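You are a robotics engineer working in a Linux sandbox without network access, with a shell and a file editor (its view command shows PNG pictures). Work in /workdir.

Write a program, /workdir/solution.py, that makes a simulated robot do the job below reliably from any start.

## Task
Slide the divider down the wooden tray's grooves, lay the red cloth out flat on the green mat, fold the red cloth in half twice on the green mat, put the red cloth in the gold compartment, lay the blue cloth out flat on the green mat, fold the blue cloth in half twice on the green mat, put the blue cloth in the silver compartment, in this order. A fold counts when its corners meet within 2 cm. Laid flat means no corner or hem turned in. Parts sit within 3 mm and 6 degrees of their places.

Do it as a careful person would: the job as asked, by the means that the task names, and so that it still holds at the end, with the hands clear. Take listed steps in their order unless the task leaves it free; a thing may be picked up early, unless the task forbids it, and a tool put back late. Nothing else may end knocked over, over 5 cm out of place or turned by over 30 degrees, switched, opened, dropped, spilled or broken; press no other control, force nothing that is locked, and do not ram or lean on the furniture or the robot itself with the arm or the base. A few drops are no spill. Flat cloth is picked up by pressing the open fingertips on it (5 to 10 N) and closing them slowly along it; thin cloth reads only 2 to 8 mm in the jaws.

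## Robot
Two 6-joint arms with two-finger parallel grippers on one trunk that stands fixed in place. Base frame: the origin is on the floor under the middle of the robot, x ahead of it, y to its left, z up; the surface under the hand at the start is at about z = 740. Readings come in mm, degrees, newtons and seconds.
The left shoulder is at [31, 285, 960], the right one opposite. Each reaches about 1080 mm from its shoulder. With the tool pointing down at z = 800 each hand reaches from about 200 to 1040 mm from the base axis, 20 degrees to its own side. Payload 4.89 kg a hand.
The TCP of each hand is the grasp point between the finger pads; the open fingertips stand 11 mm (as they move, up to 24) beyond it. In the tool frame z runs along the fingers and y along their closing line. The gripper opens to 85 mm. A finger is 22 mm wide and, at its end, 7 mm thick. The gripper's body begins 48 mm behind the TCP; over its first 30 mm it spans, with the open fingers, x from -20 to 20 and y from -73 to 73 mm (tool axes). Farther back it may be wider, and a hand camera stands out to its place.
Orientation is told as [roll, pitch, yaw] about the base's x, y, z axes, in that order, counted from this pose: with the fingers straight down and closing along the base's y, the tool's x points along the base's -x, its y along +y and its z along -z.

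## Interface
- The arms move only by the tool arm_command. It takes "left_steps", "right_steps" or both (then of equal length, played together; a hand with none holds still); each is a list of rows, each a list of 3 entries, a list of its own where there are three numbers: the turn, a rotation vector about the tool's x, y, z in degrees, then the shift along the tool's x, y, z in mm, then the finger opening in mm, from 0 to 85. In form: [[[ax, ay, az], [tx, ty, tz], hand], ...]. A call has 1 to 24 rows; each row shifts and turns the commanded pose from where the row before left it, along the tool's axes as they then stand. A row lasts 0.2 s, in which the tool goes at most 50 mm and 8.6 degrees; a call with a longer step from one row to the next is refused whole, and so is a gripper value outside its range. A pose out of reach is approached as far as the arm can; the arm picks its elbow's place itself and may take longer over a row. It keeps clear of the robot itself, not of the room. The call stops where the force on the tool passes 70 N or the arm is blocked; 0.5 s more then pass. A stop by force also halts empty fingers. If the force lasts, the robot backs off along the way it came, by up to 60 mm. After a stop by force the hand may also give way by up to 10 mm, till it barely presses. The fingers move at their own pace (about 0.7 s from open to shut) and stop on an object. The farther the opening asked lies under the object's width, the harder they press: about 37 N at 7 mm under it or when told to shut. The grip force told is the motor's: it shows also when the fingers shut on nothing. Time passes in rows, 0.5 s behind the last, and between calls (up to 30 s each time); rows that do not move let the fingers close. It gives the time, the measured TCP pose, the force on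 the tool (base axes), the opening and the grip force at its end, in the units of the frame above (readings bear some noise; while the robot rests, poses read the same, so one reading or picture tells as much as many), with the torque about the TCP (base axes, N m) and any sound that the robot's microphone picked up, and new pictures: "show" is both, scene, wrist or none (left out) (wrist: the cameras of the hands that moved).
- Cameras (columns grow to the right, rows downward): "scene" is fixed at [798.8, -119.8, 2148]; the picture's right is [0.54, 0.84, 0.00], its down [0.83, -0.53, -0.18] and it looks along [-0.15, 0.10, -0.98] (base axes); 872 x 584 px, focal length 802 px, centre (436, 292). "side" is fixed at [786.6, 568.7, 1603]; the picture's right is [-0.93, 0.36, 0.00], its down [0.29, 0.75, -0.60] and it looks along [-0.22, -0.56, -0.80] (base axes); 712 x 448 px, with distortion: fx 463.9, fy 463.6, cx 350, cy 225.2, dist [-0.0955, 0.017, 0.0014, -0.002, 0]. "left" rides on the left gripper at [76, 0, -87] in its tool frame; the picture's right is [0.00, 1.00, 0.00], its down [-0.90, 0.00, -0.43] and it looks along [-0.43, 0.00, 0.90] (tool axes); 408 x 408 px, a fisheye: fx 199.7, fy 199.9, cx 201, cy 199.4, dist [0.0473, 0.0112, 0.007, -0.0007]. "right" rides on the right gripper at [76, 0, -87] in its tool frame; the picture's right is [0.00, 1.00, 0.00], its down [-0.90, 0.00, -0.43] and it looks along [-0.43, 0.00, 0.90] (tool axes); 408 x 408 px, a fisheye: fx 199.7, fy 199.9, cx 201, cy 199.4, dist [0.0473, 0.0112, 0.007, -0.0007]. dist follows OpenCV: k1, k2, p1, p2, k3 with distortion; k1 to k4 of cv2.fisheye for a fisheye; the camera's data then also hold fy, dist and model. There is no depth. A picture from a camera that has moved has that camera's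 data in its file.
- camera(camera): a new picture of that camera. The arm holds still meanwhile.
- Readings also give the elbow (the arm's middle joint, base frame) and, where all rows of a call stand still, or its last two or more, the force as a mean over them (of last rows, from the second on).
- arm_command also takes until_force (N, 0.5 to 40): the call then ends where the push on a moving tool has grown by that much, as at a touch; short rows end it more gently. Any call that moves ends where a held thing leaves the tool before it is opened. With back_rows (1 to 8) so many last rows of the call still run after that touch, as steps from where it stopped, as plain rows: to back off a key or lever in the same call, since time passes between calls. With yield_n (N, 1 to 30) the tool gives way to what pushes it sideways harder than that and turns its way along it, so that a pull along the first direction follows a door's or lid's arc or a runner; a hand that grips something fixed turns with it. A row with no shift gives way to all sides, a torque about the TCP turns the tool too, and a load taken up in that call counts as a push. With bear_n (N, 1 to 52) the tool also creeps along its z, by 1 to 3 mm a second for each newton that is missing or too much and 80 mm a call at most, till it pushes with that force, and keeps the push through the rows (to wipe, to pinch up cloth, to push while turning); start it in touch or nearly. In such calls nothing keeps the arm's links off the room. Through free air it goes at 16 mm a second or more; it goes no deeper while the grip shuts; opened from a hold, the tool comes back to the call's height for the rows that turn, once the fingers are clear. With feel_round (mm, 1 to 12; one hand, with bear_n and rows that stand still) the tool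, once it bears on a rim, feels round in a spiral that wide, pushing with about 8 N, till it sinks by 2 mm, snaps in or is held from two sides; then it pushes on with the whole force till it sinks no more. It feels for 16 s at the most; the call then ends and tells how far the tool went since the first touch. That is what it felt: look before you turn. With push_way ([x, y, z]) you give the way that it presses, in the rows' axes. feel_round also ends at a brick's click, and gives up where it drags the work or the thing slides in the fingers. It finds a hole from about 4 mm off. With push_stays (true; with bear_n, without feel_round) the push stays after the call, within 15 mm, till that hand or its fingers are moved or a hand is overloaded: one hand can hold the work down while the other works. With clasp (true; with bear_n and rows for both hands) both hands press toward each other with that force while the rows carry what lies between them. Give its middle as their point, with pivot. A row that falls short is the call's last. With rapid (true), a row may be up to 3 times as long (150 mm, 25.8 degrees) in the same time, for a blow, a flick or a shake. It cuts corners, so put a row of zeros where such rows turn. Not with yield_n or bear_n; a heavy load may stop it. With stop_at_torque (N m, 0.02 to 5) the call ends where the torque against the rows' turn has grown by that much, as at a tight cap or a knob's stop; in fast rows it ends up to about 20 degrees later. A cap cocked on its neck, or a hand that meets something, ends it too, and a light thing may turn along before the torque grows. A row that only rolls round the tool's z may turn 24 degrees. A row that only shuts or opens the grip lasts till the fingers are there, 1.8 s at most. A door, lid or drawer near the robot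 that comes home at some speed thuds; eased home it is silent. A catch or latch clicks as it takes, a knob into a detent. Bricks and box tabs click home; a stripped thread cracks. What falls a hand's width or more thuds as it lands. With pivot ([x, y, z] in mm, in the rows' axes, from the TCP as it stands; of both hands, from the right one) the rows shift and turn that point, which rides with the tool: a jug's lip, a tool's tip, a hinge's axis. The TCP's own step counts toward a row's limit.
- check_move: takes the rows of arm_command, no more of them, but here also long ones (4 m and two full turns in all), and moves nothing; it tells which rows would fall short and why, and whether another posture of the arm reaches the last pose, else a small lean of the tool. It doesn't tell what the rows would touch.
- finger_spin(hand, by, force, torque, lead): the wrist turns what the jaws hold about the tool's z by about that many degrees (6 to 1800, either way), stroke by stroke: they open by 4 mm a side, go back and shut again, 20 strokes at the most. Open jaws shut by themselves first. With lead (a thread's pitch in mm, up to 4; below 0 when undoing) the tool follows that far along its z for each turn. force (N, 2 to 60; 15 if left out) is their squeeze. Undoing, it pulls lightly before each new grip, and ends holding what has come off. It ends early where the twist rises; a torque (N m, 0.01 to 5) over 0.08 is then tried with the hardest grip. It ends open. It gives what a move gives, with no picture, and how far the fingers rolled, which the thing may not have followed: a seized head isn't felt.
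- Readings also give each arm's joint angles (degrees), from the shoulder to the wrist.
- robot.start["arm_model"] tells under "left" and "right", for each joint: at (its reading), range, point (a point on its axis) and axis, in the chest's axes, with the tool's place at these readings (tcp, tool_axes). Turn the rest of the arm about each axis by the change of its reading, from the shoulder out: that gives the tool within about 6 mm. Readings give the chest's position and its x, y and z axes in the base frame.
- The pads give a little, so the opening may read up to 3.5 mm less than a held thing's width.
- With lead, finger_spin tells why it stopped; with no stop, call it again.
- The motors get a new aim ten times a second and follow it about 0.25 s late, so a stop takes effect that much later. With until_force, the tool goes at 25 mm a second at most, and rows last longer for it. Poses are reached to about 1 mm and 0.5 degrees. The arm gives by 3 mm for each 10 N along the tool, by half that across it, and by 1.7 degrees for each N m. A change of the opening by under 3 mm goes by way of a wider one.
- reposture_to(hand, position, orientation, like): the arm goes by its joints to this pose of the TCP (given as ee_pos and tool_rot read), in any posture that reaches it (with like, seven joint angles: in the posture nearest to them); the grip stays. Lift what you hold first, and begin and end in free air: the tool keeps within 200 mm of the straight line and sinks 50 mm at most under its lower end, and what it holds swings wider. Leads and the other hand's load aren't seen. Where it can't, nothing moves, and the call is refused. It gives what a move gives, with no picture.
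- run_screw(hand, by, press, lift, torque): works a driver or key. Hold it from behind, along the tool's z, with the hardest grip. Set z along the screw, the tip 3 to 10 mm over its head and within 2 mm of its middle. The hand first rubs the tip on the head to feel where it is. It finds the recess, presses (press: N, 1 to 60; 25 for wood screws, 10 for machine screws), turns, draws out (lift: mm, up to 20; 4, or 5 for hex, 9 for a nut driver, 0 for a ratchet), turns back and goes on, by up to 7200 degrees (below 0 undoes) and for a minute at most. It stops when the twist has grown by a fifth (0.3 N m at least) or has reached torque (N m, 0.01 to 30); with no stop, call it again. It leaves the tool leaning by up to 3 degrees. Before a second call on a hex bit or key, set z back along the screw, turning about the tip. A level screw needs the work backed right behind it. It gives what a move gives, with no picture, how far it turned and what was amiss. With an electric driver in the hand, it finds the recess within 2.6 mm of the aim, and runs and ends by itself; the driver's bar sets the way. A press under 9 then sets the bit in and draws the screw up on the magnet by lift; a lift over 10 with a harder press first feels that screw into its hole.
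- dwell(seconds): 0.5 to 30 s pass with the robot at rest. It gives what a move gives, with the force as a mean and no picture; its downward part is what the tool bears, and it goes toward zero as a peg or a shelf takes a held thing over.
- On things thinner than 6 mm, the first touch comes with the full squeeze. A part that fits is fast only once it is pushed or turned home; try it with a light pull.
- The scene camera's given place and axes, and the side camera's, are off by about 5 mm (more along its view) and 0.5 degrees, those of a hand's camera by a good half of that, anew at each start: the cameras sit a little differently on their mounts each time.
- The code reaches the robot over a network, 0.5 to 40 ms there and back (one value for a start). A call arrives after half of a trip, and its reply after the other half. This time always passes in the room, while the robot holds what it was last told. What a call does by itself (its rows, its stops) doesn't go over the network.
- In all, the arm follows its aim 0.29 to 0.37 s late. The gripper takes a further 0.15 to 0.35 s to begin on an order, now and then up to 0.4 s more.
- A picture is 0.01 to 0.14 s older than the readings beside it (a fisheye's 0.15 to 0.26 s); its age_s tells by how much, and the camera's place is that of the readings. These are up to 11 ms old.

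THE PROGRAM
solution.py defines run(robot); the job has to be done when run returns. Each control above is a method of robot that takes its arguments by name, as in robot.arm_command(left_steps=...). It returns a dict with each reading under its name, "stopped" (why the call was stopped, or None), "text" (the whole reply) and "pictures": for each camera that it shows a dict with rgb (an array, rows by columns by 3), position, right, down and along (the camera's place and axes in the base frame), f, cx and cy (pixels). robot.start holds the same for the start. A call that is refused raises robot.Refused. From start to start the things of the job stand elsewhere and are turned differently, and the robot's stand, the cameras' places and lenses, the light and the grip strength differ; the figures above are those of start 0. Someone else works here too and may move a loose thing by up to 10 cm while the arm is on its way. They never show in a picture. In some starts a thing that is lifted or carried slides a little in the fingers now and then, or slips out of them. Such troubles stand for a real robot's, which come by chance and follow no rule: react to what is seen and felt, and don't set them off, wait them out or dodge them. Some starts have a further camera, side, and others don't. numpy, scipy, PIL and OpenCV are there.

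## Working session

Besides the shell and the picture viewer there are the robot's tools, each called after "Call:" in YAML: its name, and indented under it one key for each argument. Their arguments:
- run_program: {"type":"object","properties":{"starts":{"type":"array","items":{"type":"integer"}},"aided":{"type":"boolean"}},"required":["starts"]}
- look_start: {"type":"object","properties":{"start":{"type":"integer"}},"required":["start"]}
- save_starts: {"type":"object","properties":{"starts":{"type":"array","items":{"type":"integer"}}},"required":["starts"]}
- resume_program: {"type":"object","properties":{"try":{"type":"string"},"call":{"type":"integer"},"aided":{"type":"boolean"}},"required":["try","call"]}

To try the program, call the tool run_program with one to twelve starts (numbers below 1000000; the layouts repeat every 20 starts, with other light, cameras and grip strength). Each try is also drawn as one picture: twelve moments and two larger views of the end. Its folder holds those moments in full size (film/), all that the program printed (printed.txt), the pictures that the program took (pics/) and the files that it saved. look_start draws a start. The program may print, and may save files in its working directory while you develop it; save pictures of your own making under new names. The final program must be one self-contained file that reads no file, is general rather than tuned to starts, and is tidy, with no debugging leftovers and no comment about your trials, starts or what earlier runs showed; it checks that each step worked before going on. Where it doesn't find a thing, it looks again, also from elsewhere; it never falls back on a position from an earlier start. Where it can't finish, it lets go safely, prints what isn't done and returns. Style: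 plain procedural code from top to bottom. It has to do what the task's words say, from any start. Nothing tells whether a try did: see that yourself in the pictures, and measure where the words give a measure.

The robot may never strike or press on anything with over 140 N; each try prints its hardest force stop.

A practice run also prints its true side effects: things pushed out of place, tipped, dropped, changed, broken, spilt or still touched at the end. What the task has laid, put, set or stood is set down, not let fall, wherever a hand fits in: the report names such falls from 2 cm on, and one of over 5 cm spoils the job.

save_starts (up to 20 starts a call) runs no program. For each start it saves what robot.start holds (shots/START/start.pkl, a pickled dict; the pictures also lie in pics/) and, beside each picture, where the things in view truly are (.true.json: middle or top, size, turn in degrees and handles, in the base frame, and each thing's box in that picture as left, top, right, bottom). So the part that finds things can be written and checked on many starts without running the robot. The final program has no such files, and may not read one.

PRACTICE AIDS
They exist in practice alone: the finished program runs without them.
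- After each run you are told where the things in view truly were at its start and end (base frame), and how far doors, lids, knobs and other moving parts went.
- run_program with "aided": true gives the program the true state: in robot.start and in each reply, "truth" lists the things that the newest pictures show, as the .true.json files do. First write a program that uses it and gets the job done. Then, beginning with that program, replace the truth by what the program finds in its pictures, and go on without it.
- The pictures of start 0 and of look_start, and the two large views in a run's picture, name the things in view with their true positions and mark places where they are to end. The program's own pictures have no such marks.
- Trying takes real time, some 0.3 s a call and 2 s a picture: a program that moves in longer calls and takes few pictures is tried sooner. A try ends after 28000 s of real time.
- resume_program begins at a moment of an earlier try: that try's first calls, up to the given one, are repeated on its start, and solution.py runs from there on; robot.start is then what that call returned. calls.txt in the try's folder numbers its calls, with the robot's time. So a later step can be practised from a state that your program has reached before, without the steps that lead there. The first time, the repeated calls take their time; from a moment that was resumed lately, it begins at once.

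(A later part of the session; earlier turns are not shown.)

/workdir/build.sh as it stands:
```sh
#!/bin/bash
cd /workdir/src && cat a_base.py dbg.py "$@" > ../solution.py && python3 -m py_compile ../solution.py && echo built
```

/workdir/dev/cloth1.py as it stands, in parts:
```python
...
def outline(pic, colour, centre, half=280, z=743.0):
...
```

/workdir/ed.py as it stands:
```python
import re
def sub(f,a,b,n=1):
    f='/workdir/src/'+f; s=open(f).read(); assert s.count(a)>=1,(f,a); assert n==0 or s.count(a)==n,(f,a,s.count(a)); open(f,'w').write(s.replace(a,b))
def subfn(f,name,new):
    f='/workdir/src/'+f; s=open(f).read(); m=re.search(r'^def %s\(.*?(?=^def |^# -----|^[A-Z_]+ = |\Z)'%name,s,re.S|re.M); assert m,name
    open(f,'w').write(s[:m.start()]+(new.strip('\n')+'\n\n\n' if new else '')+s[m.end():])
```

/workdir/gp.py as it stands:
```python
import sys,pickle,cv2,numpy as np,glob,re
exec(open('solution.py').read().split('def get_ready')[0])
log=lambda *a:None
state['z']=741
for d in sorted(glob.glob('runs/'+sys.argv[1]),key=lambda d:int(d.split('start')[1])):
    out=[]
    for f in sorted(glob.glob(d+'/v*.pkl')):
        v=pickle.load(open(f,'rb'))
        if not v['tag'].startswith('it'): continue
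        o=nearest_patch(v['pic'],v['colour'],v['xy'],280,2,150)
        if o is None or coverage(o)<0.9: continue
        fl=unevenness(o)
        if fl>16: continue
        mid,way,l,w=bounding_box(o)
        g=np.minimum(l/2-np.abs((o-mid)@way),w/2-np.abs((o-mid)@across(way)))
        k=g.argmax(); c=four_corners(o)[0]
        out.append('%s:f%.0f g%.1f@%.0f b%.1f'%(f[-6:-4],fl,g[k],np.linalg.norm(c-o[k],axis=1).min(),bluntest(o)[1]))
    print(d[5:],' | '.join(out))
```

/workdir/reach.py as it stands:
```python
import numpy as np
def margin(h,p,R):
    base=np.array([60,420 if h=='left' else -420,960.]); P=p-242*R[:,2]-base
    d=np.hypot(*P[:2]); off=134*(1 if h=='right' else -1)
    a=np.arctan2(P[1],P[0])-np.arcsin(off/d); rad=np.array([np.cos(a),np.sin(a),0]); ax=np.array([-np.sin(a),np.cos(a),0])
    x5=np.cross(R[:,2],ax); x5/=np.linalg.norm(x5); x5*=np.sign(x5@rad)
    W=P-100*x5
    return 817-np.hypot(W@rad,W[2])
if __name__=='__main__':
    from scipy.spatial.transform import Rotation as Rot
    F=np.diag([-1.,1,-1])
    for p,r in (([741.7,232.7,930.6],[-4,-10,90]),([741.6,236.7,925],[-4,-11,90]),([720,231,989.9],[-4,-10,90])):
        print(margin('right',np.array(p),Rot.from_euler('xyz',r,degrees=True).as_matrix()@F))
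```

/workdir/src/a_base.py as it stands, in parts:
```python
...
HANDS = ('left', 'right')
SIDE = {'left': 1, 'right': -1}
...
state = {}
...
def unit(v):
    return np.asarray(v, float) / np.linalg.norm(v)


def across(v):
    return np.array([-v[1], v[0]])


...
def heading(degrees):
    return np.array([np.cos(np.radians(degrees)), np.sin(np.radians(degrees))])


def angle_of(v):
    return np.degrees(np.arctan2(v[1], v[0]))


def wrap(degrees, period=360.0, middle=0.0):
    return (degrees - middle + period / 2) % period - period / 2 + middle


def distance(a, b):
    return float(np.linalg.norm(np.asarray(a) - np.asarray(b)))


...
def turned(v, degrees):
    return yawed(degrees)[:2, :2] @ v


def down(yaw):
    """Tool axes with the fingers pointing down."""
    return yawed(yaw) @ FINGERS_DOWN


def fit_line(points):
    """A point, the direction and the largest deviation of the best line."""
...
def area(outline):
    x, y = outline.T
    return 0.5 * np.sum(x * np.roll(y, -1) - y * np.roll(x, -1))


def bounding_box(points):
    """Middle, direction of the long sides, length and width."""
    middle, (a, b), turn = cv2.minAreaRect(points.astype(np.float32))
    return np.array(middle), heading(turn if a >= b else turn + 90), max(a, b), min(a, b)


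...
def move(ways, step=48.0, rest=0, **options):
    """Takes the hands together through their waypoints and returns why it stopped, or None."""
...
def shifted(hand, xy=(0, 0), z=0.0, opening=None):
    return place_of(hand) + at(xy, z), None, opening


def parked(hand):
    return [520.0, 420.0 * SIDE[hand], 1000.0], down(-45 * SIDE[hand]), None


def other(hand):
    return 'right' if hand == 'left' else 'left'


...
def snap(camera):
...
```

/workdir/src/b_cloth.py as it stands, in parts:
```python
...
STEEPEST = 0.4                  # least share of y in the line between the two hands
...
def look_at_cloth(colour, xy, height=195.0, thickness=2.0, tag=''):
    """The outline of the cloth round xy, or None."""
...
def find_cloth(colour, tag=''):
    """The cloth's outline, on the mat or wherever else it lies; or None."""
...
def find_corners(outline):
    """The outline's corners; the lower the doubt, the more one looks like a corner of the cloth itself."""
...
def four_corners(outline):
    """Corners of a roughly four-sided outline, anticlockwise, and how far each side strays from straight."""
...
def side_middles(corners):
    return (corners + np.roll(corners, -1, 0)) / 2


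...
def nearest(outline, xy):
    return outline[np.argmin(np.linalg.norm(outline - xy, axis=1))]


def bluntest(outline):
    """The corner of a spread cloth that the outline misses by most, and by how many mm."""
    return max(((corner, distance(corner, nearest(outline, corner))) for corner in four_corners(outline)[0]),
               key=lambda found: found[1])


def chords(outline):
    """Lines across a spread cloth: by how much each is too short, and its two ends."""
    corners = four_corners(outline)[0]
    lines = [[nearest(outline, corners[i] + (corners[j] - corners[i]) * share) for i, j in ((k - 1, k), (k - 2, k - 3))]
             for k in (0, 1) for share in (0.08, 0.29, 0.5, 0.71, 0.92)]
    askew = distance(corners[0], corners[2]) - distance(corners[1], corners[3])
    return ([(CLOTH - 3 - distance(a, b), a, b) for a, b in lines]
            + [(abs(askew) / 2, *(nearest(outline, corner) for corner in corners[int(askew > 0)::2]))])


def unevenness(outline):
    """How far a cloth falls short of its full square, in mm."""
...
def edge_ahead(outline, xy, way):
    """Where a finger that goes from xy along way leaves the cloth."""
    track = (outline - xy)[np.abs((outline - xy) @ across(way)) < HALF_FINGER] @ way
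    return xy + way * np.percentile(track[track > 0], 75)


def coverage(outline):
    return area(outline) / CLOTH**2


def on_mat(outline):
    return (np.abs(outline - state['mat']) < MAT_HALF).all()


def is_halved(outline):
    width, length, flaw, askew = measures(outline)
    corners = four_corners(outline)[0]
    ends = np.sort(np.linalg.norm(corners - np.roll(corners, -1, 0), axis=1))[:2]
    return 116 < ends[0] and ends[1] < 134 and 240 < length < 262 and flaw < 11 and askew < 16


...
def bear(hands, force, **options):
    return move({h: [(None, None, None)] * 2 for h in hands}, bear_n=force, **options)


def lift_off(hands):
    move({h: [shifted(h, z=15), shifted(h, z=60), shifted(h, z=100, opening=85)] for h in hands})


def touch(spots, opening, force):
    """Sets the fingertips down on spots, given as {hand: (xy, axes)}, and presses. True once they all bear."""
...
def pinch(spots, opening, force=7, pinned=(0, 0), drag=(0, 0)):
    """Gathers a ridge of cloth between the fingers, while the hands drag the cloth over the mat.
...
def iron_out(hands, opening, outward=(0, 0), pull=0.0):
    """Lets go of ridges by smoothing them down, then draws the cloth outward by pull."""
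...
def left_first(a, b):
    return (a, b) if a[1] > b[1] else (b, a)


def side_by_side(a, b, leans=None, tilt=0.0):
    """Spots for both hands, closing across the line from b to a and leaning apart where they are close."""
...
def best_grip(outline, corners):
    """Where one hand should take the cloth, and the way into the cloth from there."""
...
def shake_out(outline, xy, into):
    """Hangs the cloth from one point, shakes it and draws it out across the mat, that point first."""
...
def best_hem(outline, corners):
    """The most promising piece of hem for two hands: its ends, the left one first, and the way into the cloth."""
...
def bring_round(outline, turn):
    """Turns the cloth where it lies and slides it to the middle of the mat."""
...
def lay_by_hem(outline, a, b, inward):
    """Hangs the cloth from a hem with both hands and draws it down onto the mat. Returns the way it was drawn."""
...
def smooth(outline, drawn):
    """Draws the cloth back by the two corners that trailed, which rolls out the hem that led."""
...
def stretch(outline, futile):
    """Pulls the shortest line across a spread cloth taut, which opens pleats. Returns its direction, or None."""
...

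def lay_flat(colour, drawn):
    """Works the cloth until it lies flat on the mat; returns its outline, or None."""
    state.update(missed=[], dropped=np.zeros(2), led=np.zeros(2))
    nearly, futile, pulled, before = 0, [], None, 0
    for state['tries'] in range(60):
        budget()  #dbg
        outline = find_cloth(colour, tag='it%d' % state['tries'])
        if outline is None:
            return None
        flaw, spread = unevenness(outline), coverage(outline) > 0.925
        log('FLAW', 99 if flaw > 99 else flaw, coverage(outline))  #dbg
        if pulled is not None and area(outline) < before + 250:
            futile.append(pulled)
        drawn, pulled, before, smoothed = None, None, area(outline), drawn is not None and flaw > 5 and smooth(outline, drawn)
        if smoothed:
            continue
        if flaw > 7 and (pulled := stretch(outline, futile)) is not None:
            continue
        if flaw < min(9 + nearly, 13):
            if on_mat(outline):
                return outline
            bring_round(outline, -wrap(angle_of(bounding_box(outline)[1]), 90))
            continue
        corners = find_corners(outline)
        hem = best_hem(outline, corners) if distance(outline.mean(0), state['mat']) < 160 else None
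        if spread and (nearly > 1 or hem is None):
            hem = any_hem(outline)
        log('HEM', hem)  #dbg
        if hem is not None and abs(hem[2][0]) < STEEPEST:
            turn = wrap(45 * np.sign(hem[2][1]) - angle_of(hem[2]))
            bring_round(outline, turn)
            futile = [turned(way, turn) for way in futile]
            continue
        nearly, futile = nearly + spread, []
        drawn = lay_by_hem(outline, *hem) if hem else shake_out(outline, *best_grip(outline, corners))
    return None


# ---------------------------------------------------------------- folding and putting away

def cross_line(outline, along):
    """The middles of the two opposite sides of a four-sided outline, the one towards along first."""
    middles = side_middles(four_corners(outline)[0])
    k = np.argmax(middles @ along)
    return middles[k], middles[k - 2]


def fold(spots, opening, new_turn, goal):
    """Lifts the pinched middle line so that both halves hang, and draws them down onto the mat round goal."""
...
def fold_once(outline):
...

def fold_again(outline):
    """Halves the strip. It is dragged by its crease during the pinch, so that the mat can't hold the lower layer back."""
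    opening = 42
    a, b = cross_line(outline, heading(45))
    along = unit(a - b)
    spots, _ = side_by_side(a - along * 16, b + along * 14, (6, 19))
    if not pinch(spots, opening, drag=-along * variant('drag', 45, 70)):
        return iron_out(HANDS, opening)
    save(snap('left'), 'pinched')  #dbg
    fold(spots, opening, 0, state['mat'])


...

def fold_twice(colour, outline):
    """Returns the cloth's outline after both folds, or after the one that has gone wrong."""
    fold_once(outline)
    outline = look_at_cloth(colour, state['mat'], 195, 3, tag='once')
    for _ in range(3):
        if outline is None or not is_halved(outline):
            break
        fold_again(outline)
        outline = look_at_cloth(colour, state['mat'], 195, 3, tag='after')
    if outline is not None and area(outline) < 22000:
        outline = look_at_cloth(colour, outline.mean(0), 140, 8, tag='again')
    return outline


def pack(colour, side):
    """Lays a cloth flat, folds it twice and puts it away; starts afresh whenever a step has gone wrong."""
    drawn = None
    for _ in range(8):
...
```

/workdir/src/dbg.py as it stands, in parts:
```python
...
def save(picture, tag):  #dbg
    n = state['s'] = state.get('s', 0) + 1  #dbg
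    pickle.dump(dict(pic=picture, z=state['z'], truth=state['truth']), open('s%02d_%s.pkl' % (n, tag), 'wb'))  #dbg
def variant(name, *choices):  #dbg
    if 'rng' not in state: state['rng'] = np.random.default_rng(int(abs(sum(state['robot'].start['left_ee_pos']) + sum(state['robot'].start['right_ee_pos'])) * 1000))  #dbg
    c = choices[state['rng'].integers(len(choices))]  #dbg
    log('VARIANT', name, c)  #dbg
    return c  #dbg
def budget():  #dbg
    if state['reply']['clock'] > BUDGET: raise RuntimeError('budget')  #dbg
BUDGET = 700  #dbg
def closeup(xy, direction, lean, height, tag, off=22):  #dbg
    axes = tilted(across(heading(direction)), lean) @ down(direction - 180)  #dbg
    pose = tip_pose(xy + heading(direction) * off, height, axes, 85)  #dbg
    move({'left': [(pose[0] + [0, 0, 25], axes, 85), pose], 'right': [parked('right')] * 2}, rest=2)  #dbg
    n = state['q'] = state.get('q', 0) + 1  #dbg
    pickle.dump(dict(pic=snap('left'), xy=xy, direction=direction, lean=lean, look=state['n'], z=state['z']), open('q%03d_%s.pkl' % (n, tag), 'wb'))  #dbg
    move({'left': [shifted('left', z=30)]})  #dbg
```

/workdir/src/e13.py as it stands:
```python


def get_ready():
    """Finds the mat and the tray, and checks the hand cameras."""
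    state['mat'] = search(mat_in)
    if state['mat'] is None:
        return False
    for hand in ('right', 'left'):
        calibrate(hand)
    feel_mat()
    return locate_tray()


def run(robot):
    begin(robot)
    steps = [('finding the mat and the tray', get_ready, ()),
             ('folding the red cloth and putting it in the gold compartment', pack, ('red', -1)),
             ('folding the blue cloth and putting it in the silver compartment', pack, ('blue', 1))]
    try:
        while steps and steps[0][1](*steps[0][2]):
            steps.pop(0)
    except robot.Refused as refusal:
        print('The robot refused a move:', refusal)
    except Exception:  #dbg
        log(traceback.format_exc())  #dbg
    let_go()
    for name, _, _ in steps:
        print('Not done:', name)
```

```bash
cd /workdir; cp src/b_cloth.py src/b_cloth_023.py; python3 - <<'E'
from ed import sub, subfn
subfn('b_cloth.py','bluntest','''
def bluntest(outline):
    """The corner of a spread cloth that the outline misses by most, and by how many mm."""
    return max(((corner, distance(corner, nearest(outline, corner))) for corner in four_corners(outline)[0]),
               key=lambda found: found[1])


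def deepest_dent(outline):
    """Where the outline runs farthest inside its four sides: the point, the way outward and the size of the flap."""
    corners = four_corners(outline)[0]
    normals = [across(unit(corners[k] - corners[k - 1])) for k in range(4)]
    depths = np.array([(outline - corner) @ normal for corner, normal in zip(corners, normals)])
    k = np.argmax(depths.min(0))
    outward = -across(fit_line(outline[np.arange(k - 8, k + 9) % len(outline)])[1])
    return outline[k], outward, depths[:, k].min() / max(abs(outward @ normal) for normal in normals)
''')
subfn('b_cloth.py','any_hem','''
def brush(outline, hinge, outward, size):
    """Turns a flap back with the pad of one finger and irons it, while the other hand holds the cloth down."""
    opening = 30
    rim = outline[np.argmin((outline - hinge) @ outward + 1.5 * np.abs((outline - hinge) @ across(outward)))]
    hold = rim + unit(outline.mean(0) - rim) * 22
    hand = 'left' if hinge[1] > hold[1] else 'right'
    axes = down(wrap(angle_of(outward) + 90, 180, -45 * SIDE[hand]))
    log('BRUSH', hand, hinge, outward, size, hold)  #dbg
    closeup(hinge, 45, 0, 50, 'before', -45)  #dbg
    start = hinge + outward * (opening / 2 - size - 9)
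    if touch({hand: (start, axes), other(hand): (hold, parked(other(hand))[1])}, opening, 4):
        bear([other(hand)], 7, push_stays=True)
        path = [(0, 0.6), (11, 0.6), (11 + 0.3 * size, 0.45 * size), (8 + size, 0.55 * size), (13 + size, 2)]
        move({hand: [shifted(hand, outward * run, height) for run, height in path]}, step=2 + size / 8, rest=1)
        save(snap(hand), 'brushed')  #dbg
        bear([hand], 5)
        move({hand: [shifted(hand, outward * size)]}, step=4, rest=1, bear_n=5)
        lift_off(HANDS)
    closeup(hinge, 45, 0, 50, 'behind', -45)  #dbg


def any_hem(outline):
    """A side of a cloth that lies spread, picked at random."""
    corners = four_corners(outline)[0]
    k = np.argmax(side_middles(corners) @ heading(180 * state['dice'].integers(2) + state['dice'].uniform(-55, 55)))
    a, b = corners[k], corners[(k + 1) % 4]
    return (*left_first(a, b), across(unit(b - a)))
''')
E
./build.sh c_tray.py b_cloth.py e13.py
sed -i 's/^        out.append.*/        p,n,s=deepest_dent(o); out.append("%s:f%.0f d%.1f@%.0f b%.1f"%(f[-6:-4],fl,s,np.linalg.norm(c-p,axis=1).min(),bluntest(o)[1]))/' gp.py; python3 gp.py '023_*'
```

```text
built
023_start0 05:f8 d4.7@6 b5.7 | 06:f7 d5.0@7 b5.2 | 07:f7 d3.9@5 b4.9 | 20:f14 d9.1@10 b9.7 | 21:f15 d9.4@10 b9.7 | 22:f13 d8.9@9 b9.0 | 24:f13 d8.3@9 b9.0 | 25:f13 d8.3@9 b8.9 | 26:f13 d8.4@9 b9.0 | 28:f13 d8.2@9 b8.7 | 30:f12 d7.8@8 b8.4 | 32:f4 d2.5@13 b2.8
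023_start1 05:f10 d3.4@88 b3.4 | 06:f4 d2.3@82 b3.2
023_start2 06:f6 d3.3@34 b3.5
023_start3 05:f9 d4.9@6 b6.1 | 24:f11 d3.3@5 b4.4 | 25:f8 d4.4@6 b5.5 | 26:f6 d4.1@4 b4.5 | 33:f11 d6.3@9 b7.2 | 34:f9 d5.4@7 b6.3 | 35:f9 d4.8@7 b6.3
023_start4 12:f15 d6.9@81 b6.8 | 13:f15 d7.3@81 b5.6 | 14:f14 d7.5@82 b4.5 | 17:f14 d6.3@78 b6.4 | 19:f11 d5.2@6 b5.6 | 21:f7 d3.7@11 b5.0 | 22:f7 d2.8@4 b3.7
023_start5 05:f7 d5.3@12 b5.1 | 28:f13 d5.1@7 b6.1
023_start6 12:f8 d4.8@6 b5.8 | 13:f7 d4.0@5 b4.9 | 29:f8 d5.2@25 b5.9 | 30:f8 d5.0@7 b5.9 | 31:f4 d2.0@76 b2.9
023_start7 06:f8 d5.0@7 b5.4 | 15:f15 d9.0@10 b9.5 | 16:f11 d6.9@8 b7.7 | 17:f11 d6.7@7 b7.0 | 18:f11 d7.2@8 b7.6 | 19:f10 d6.6@7 b6.9 | 20:f10 d6.4@7 b7.2 | 22:f9 d6.1@7 b6.5 | 23:f10 d6.7@7 b7.2
023_start8 11:f6 d2.3@20 b2.9 | 26:f8 d5.2@36 b5.8 | 27:f6 d3.8@6 b4.3
023_start9 07:f12 d7.2@10 b8.3 | 09:f9 d5.8@6 b6.2 | 10:f6 d3.4@5 b4.0 | 22:f11 d6.4@9 b7.6 | 23:f10 d7.1@10 b7.1 | 24:f10 d6.7@9 b7.0 | 25:f11 d6.3@11 b7.6 | 26:f16 d8.4@12 b8.9 | 27:f11 d7.3@10 b7.7 | 28:f12 d8.1@12 b8.2 | 29:f13 d8.5@12 b9.0 | 30:f12 d7.7@12 b8.2
023_start10 06:f15 d6.7@26 b5.4 | 07:f8 d5.8@30 b4.1 | 08:f8 d6.2@25 b3.2 | 11:f6 d3.1@4 b3.9 | 26:f13 d7.9@9 b8.9 | 27:f13 d7.9@8 b8.5 | 28:f14 d8.6@10 b9.5 | 29:f15 d9.2@10 b9.8 | 31:f13 d8.3@9 b8.8 | 33:f15 d9.6@10 b9.8
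023_start11 06:f16 d5.7@17 b7.5 | 08:f15 d8.1@11 b10.1 | 09:f15 d7.4@9 b8.5 | 11:f14 d7.7@10 b9.4 | 13:f13 d5.5@8 b6.4 | 14:f10 d6.2@10 b6.9 | 15:f10 d5.2@7 b6.0 | 18:f14 d5.0@31 b5.7 | 19:f10 d4.5@32 b5.8 | 20:f10 d4.1@6 b5.0 | 21:f11 d3.0@57 b3.6 | 24:f12 d3.9@53 b4.0 | 27:f14 d4.8@6 b5.6 | 28:f15 d4.4@6 b5.2 | 32:f15 d6.8@10 b8.5 | 35:f14 d4.7@7 b5.5 | 36:f14 d3.1@56 b3.8
```

```bash
cd /workdir; python3 - <<'E'
from ed import sub, subfn
subfn('b_cloth.py','brush','''
def brush(outline, hinge, outward, size):
    """Turns a flap back with the pad of one finger and irons it, while the other hand holds the cloth down."""
    opening = size + 22
    rim = outline[np.argmin((outline - hinge) @ outward + 0.5 * np.abs((outline - hinge) @ across(outward)))]
    hold = rim + unit(outline.mean(0) - rim) * 25
    hand = 'left' if hinge[1] > hold[1] else 'right'
    axes = down(wrap(angle_of(outward) + 90, 180, -45 * SIDE[hand]))
    log('BRUSH', hand, hinge, outward, size, hold)  #dbg
    closeup(hinge, 45, 0, 50, 'before', -45)  #dbg
    start = hinge + outward * (opening / 2 - size - 9)
    move({hand: [(None, None, opening)], other(hand): [(None, None, 4)]})
    if touch({hand: (start, axes), other(hand): (hold, parked(other(hand))[1])}, None, 4):
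        bear([other(hand)], 7, push_stays=True)
        path = [(0, 0.6), (11, 0.6), (11 + 0.3 * size, 0.45 * size), (8 + size, 0.55 * size), (13 + size, 2)]
        move({hand: [shifted(hand, outward * run, height) for run, height in path]}, step=2 + size / 8, rest=1)
        bear([hand], 5)
        move({hand: [shifted(hand, outward * size)]}, step=4, rest=1, bear_n=5)
        lift_off(HANDS)
    closeup(hinge, 45, 0, 50, 'behind', -45)  #dbg
''')
subfn('b_cloth.py','lay_flat','''
def lay_flat(colour, drawn):
    """Works the cloth until it lies flat on the mat; returns its outline, or None."""
    state.update(missed=[], dropped=np.zeros(2), led=np.zeros(2))
    nearly, futile, brushed, pulled, before = 0, [], [], None, 0
    for state['tries'] in range(60):
        budget()  #dbg
        outline = find_cloth(colour, tag='it%d' % state['tries'])
        if outline is None:
            return None
        flaw, spread = unevenness(outline), coverage(outline) > 0.925
        log('FLAW', 99 if flaw > 99 else flaw, coverage(outline))  #dbg
        if pulled is not None and area(outline) < before + 250:
            futile.append(pulled)
        smoothed = drawn is not None and flaw > 5 and smooth(outline, drawn)
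        drawn, pulled, before = None, None, area(outline)
        if smoothed:
            continue
        if flaw < 60:
            hinge, outward, size = deepest_dent(outline)
            if 5.5 < size < 25 and sum(distance(hinge, xy) < 30 for xy in brushed) < 2 and len(brushed) < 4:
                brushed.append(hinge)
                brush(outline, hinge, outward, size)
                continue
        if flaw > 7 and (pulled := stretch(outline, futile)) is not None:
            continue
        if flaw < min(9 + nearly, 13):
            if on_mat(outline):
                return outline
            bring_round(outline, -wrap(angle_of(bounding_box(outline)[1]), 90))
            continue
        corners = find_corners(outline)
        hem = best_hem(outline, corners) if distance(outline.mean(0), state['mat']) < 160 else None
        if spread and (nearly > 1 or hem is None):
            hem = any_hem(outline)
        log('HEM', hem)  #dbg
        if hem is not None and abs(hem[2][0]) < STEEPEST:
            turn = wrap(45 * np.sign(hem[2][1]) - angle_of(hem[2]))
            bring_round(outline, turn)
            futile, brushed = [turned(way, turn) for way in futile], brushed * 4
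            continue
        nearly, futile, brushed = nearly + spread, [], []
        drawn = lay_by_hem(outline, *hem) if hem else shake_out(outline, *best_grip(outline, corners))
    return None
''')
subfn('b_cloth.py','fold_again','''
def strip_middle(outline, opening):
    """Where two fingers astride the strip's middle meet its open edge and its crease, and the way between them."""
    a, b = cross_line(outline, heading(45))
    along = unit(a - b)
    fingers = [(a + b) / 2 + across(along) * side * opening / 2 for side in (-1, 1)]
    return *(np.mean([edge_ahead(outline, xy, way) for xy in fingers], 0) for way in (along, -along)), along


def bare_lower_layer(outline):
    """Slides the strip's top layer back from the open edge, so that the fingers can bear on the lower one."""
    opening = 42
    edge, crease, along = strip_middle(outline, opening)
    closeup(edge, 45, 25, 30, 'plain')  #dbg
    spots, _ = side_by_side(edge - along * 24, crease + along * 14, (30, 10))
    if touch(spots, opening, 4):
        move({'left': [shifted('left', -along * variant('bare', 9, 14))], 'right': [shifted('right')]},
             step=4, rest=1, bear_n=4)
        lift_off(HANDS)
    closeup(edge, 45, 25, 30, 'bared')  #dbg


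def fold_again(outline):
    """Halves the strip. The left hand leans, so that the corners of its fingertips bear on the lower layer."""
    opening = 42
    edge, crease, along = strip_middle(outline, opening)
    spots, _ = side_by_side(edge - along * 13, crease + along * 13, (30, 6))
    if not pinch(spots, opening):
        return iron_out(HANDS, opening)
    save(snap('left'), 'pinched')  #dbg
    fold(spots, opening, 0, state['mat'])
''')
subfn('b_cloth.py','fold_twice','''
def fold_twice(colour, outline):
    """Returns the cloth's outline after both folds, or after the one that has gone wrong."""
    fold_once(outline)
    outline = look_at_cloth(colour, state['mat'], 195, 3, tag='once')
    if outline is not None and is_halved(outline):
        bare_lower_layer(outline)
        outline = look_at_cloth(colour, state['mat'], 195, 3, tag='bared')
    for _ in range(3):
        if outline is None or not is_halved(outline):
            break
        fold_again(outline)
        outline = look_at_cloth(colour, state['mat'], 195, 3, tag='after')
    if outline is not None and area(outline) < 22000:
        outline = look_at_cloth(colour, outline.mean(0), 140, 8, tag='again')
    return outline
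''')
E
sed -n '/^def op\|STRETCH/p' op.py; cat op.py | head -30
./build.sh c_tray.py b_cloth.py e13.py; R=runs/016_start6; SIDE=1 python3 mock.py 0 $R/v01.pkl $R/v02.pkl runs/023_start10/v31.pkl $R/v07.pkl $R/v08.pkl $R/v08.pkl $R/v09.pkl $R/v10.pkl $R/v11.pkl | cut -c1-200 | grep -v ' move ' | head -60
```

```text
        if w[1]=='STRETCH': out+='t%.0f'%float(w[2])
import sys,glob,re
# op.py glob : sequence of operations in lay_flat with flaw/coverage
for d in sorted(glob.glob('runs/'+sys.argv[1]),key=lambda d:int(d.split('start')[1].split('_')[0])):
    out=''
    for l in open(d+'/log.txt'):
        w=l.split()
        if len(w)<2: continue
        if w[1]=='LOOK': n=w[2]; out+=(' |%s@%.0f|'%(w[3],float(w[0])) if w[3] in('once','stowed') else '')
        if w[1]=='FLAW': out+=' %s:'%n+('f%.0f'%float(w[2]) if float(w[2])<99 else 'c%.0f'%(100*float(w[3])))
        if w[1]=='HEM' and w[2]!='None': out+='L'
        if w[1]=='SHAKE': out+='S'
        if w[1]=='STRETCH': out+='t%.0f'%float(w[2])
        if w[1]=='VARIANT' and w[2] in('depth','repair'): out+={'depth':'S','repair':'R'}[w[2]]+w[3][:2]
        if w[1]=='SMOOTH': out+='m'
        if w[1]=='ROUND': out+='o'
        if 'Error' in l and 'budget' not in l: out+=' '+l
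    print(d[5:],out)
built
Not done: folding the red cloth and putting it in the gold compartment
Not done: folding the blue cloth and putting it in the silver compartment
   2.1 SEARCH mat_in left 0 [614.5, 13.0]
   5.0 MOUNT right [0.0, 0.0, 0.0]
   7.9 MOUNT left [0.0, 0.0, 0.0]
  13.1 MAT Z 740.6
  16.1 TRAY SCORE 0.9959999918937683
  16.1 SEARCH tray_in left 0 [[616.0, 330.0], [1.0, 0.0]]
  19.2 TRAY [613.4, 330.5] 0.105 [346.3, 175.1]
  19.2 LABELS [5.2, 4.2]
  22.1 LOOK 1 it0 top 800.0
  25.0 SEARCH cloth_in left 0 [551.1, -291.3]
  27.9 LOOK 2 pile area 12686.3 box [139.6, 136.4] mid [543.8, -292.2] top 800.0
  27.9 FLAW 99 0.197
  27.9 HEM None
  27.9 SHAKE [573.2, -238.2] 0
  32.7 MOMENT [[[0, 0, 0], [0, 0, 7]]]
  34.8 PINCH [1.8] [40]
  51.2 LOOK 3 it1 top 800.0
  54.1 SEARCH cloth_in left 0 [551.1, -291.3]
  57.0 LOOK 4 pile top 800.0
  59.9 SEARCH cloth_in left 0 [551.1, -291.3]
  62.8 LOOK 5 pile top 800.0
  65.7 SEARCH cloth_in left 0 [551.1, -291.3]
  68.6 LOOK 6 pile top 800.0
```

```bash
cd /workdir; sed -i "s/        if w\[1\]=='SMOOTH'.*/&\n        if w[1]=='BRUSH': out+='B%.0f'%float(l.split(']')[2].split()[0])/" op.py; R=runs/016_start6; SIDE=1 python3 mock.py 0 $R/v01.pkl $R/v02.pkl runs/023_start0/v28.pkl $R/v07.pkl $R/v08.pkl $R/v08.pkl $R/v09.pkl $R/v10.pkl $R/v11.pkl | cut -c1-220 | sed -n '/it1/,/again/p' | sed -E 's/real [0-9]+//; s/e\[[^]]*\] //g; s/f\[[^]]*\] //g' | head -75
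```

```text
  51.2 LOOK 3 it1 area 62586.0 box [255.0, 254.1] mid [628.7, 31.3] top 800.0
  51.2 UNEVEN blunt [4.2, 0.7, 3.1, 8.6] stray [1.0, 2.7, 5.3, 2.7] short [0.7, -0.3, -0.3, 1.7, -3.5, 2.0, 1.7, -1.2, -1.3, -1.4, 0.1]
  51.2 FLAW 12.8 0.97
  51.2 BRUSH left [741.5, 155.5] [0.701, 0.713] 8.0 [525.9, -80.4]
  75.0 LOOK 4 it2 area 63664.7 box [257.6, 255.0] mid [599.9, 24.2] top 800.0
  75.0 UNEVEN blunt [0.4, 2.3, 2.7, 3.2] stray [1.1, 1.2, 2.5, 3.5] short [-4.9, -0.6, -1.6, -2.4, -4.3, 1.8, -1.6, -0.9, -0.3, -1.3, 1.4]
  75.0 FLAW 4.6 0.987
  75.0 VARIANT shift1 3
  80.1 MOMENT [[[0, 0, 0], [0, 0, 7]], [[0, 0, 0], [0, 0, 7]]]
  82.4 PINCH [1.8, 1.8] [40, 40]
  95.1 LOOK 5 once area 32901.9 box [267.8, 131.5] mid [614.2, 21.9] top 800.0
  95.1 MEASURES 126.5 260.3 stray [3.2, 1.0, 0.8, 7.8] blunt [0.2, 0.6, 1.4, 9.1] askew 3.3 sides [256.7, 123.9, 264.0, 129.3]
 104.0 VARIANT bare 14
 113.5 LOOK 6 bared area 32901.9 box [267.8, 131.5] mid [614.2, 21.9] top 800.0
 113.5 MEASURES 126.5 260.3 stray [3.2, 1.0, 0.8, 7.8] blunt [0.2, 0.6, 1.4, 9.1] askew 3.3 sides [256.7, 123.9, 264.0, 129.3]
 118.8 MOMENT [[[0, 0, 0], [0, 0, 7]], [[0, 0, 0], [0, 0, 7]]]
 121.3 PINCH [1.8, 1.8] [40, 40]
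 132.8 LOOK 7 after area 16694.6 box [134.5, 130.9] mid [623.0, 12.1] top 800.0
 132.8 MEASURES 128.1 130.6 stray [6.3, 1.4, 0.5, 2.0] blunt [2.8, 7.1, 1.1, 3.3] askew 3.5 sides [131.2, 128.9, 130.1, 127.3]
 134.1 LOOK 8 again area 16233.4 box [132.7, 129.3] mid [623.0, 12.5] top 800.0
 195.9 LOOK 12 it1 top 800.0
 198.8 SEARCH cloth_in left 0 [551.1, -291.3]
 201.7 LOOK 13 pile area 11914.2 box [143.3, 124.8] mid [544.1, -296.7] top 800.0
 201.7 FLAW 99 0.185
 201.7 HEM None
 201.7 SHAKE [567.4, -238.6] 1.7000000476837158
 206.1 MOMENT [[[0, 0, 0], [0, 0, 7]]]
 208.2 PINCH [1.8] [40]
 223.8 LOOK 14 it2 top 800.0
 226.7 SEARCH cloth_in left 0 [551.1, -291.3]
 229.6 LOOK 15 pile area 11914.2 box [143.3, 124.8] mid [544.1, -296.7] top 800.0
 229.6 FLAW 99 0.185
 229.6 HEM None
 229.6 SHAKE [567.4, -238.6] 1.7000000476837158
 234.0 MOMENT [[[0, 0, 0], [0, 0, 7]]]
 236.1 PINCH [1.8] [40]
 251.7 LOOK 16 it3 top 800.0
 254.6 SEARCH cloth_in left 0 [551.1, -291.3]
 257.5 LOOK 17 pile area 11914.2 box [143.3, 124.8] mid [544.1, -296.7] top 800.0
 257.5 FLAW 99 0.185
 257.5 HEM None
 257.5 SHAKE [567.4, -238.6] 1.7000000476837158
 261.9 MOMENT [[[0, 0, 0], [0, 0, 7]]]
 264.0 PINCH [1.8] [40]
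 279.6 LOOK 18 it4 top 800.0
 282.5 SEARCH cloth_in left 0 [551.1, -291.3]
 285.4 LOOK 19 pile area 11914.2 box [143.3, 124.8] mid [544.1, -296.7] top 800.0
 285.4 FLAW 99 0.185
 285.4 HEM None
 285.4 SHAKE [581.0, -336.0] 1.7999999523162842
 290.0 MOMENT [[[0, 0, 0], [0, 0, 7]]]
 292.1 PINCH [1.8] [40]
 308.3 LOOK 20 it5 top 800.0
 311.2 SEARCH cloth_in left 0 [551.1, -291.3]
 314.1 LOOK 21 pile area 11914.2 box [143.3, 124.8] mid [544.1, -296.7] top 800.0
 314.1 FLAW 99 0.185
 314.1 HEM None
 314.1 SHAKE [567.4, -238.6] 1.7000000476837158
 318.5 MOMENT [[[0, 0, 0], [0, 0, 7]]]
 320.6 PINCH [1.8] [40]
 336.2 LOOK 22 it6 top 800.0
 339.1 SEARCH cloth_in left 0 [551.1, -291.3]
 342.0 LOOK 23 pile area 11914.2 box [143.3, 124.8] mid [544.1, -296.7] top 800.0
 342.0 FLAW 99 0.185
 342.0 HEM None
 342.0 SHAKE [567.4, -238.6] 1.7000000476837158
 346.4 MOMENT [[[0, 0, 0], [0, 0, 7]]]
 348.5 PINCH [1.8] [40]
 364.1 LOOK 24 it7 top 800.0
 367.0 SEARCH cloth_in left 0 [551.1, -291.3]
 369.9 LOOK 25 pile area 11914.2 box [143.3, 124.8] mid [544.1, -296.7] top 800.0
 369.9 FLAW 99 0.185
 369.9 HEM None
 369.9 SHAKE [567.4, -238.6] 1.7000000476837158
 374.3 MOMENT [[[0, 0, 0], [0, 0, 7]]]
```

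```bash
cd /workdir; sed -i 's/^BUDGET = 700/BUDGET = 600/' src/dbg.py; ./build.sh c_tray.py b_cloth.py e13.py
```

```text
built
```

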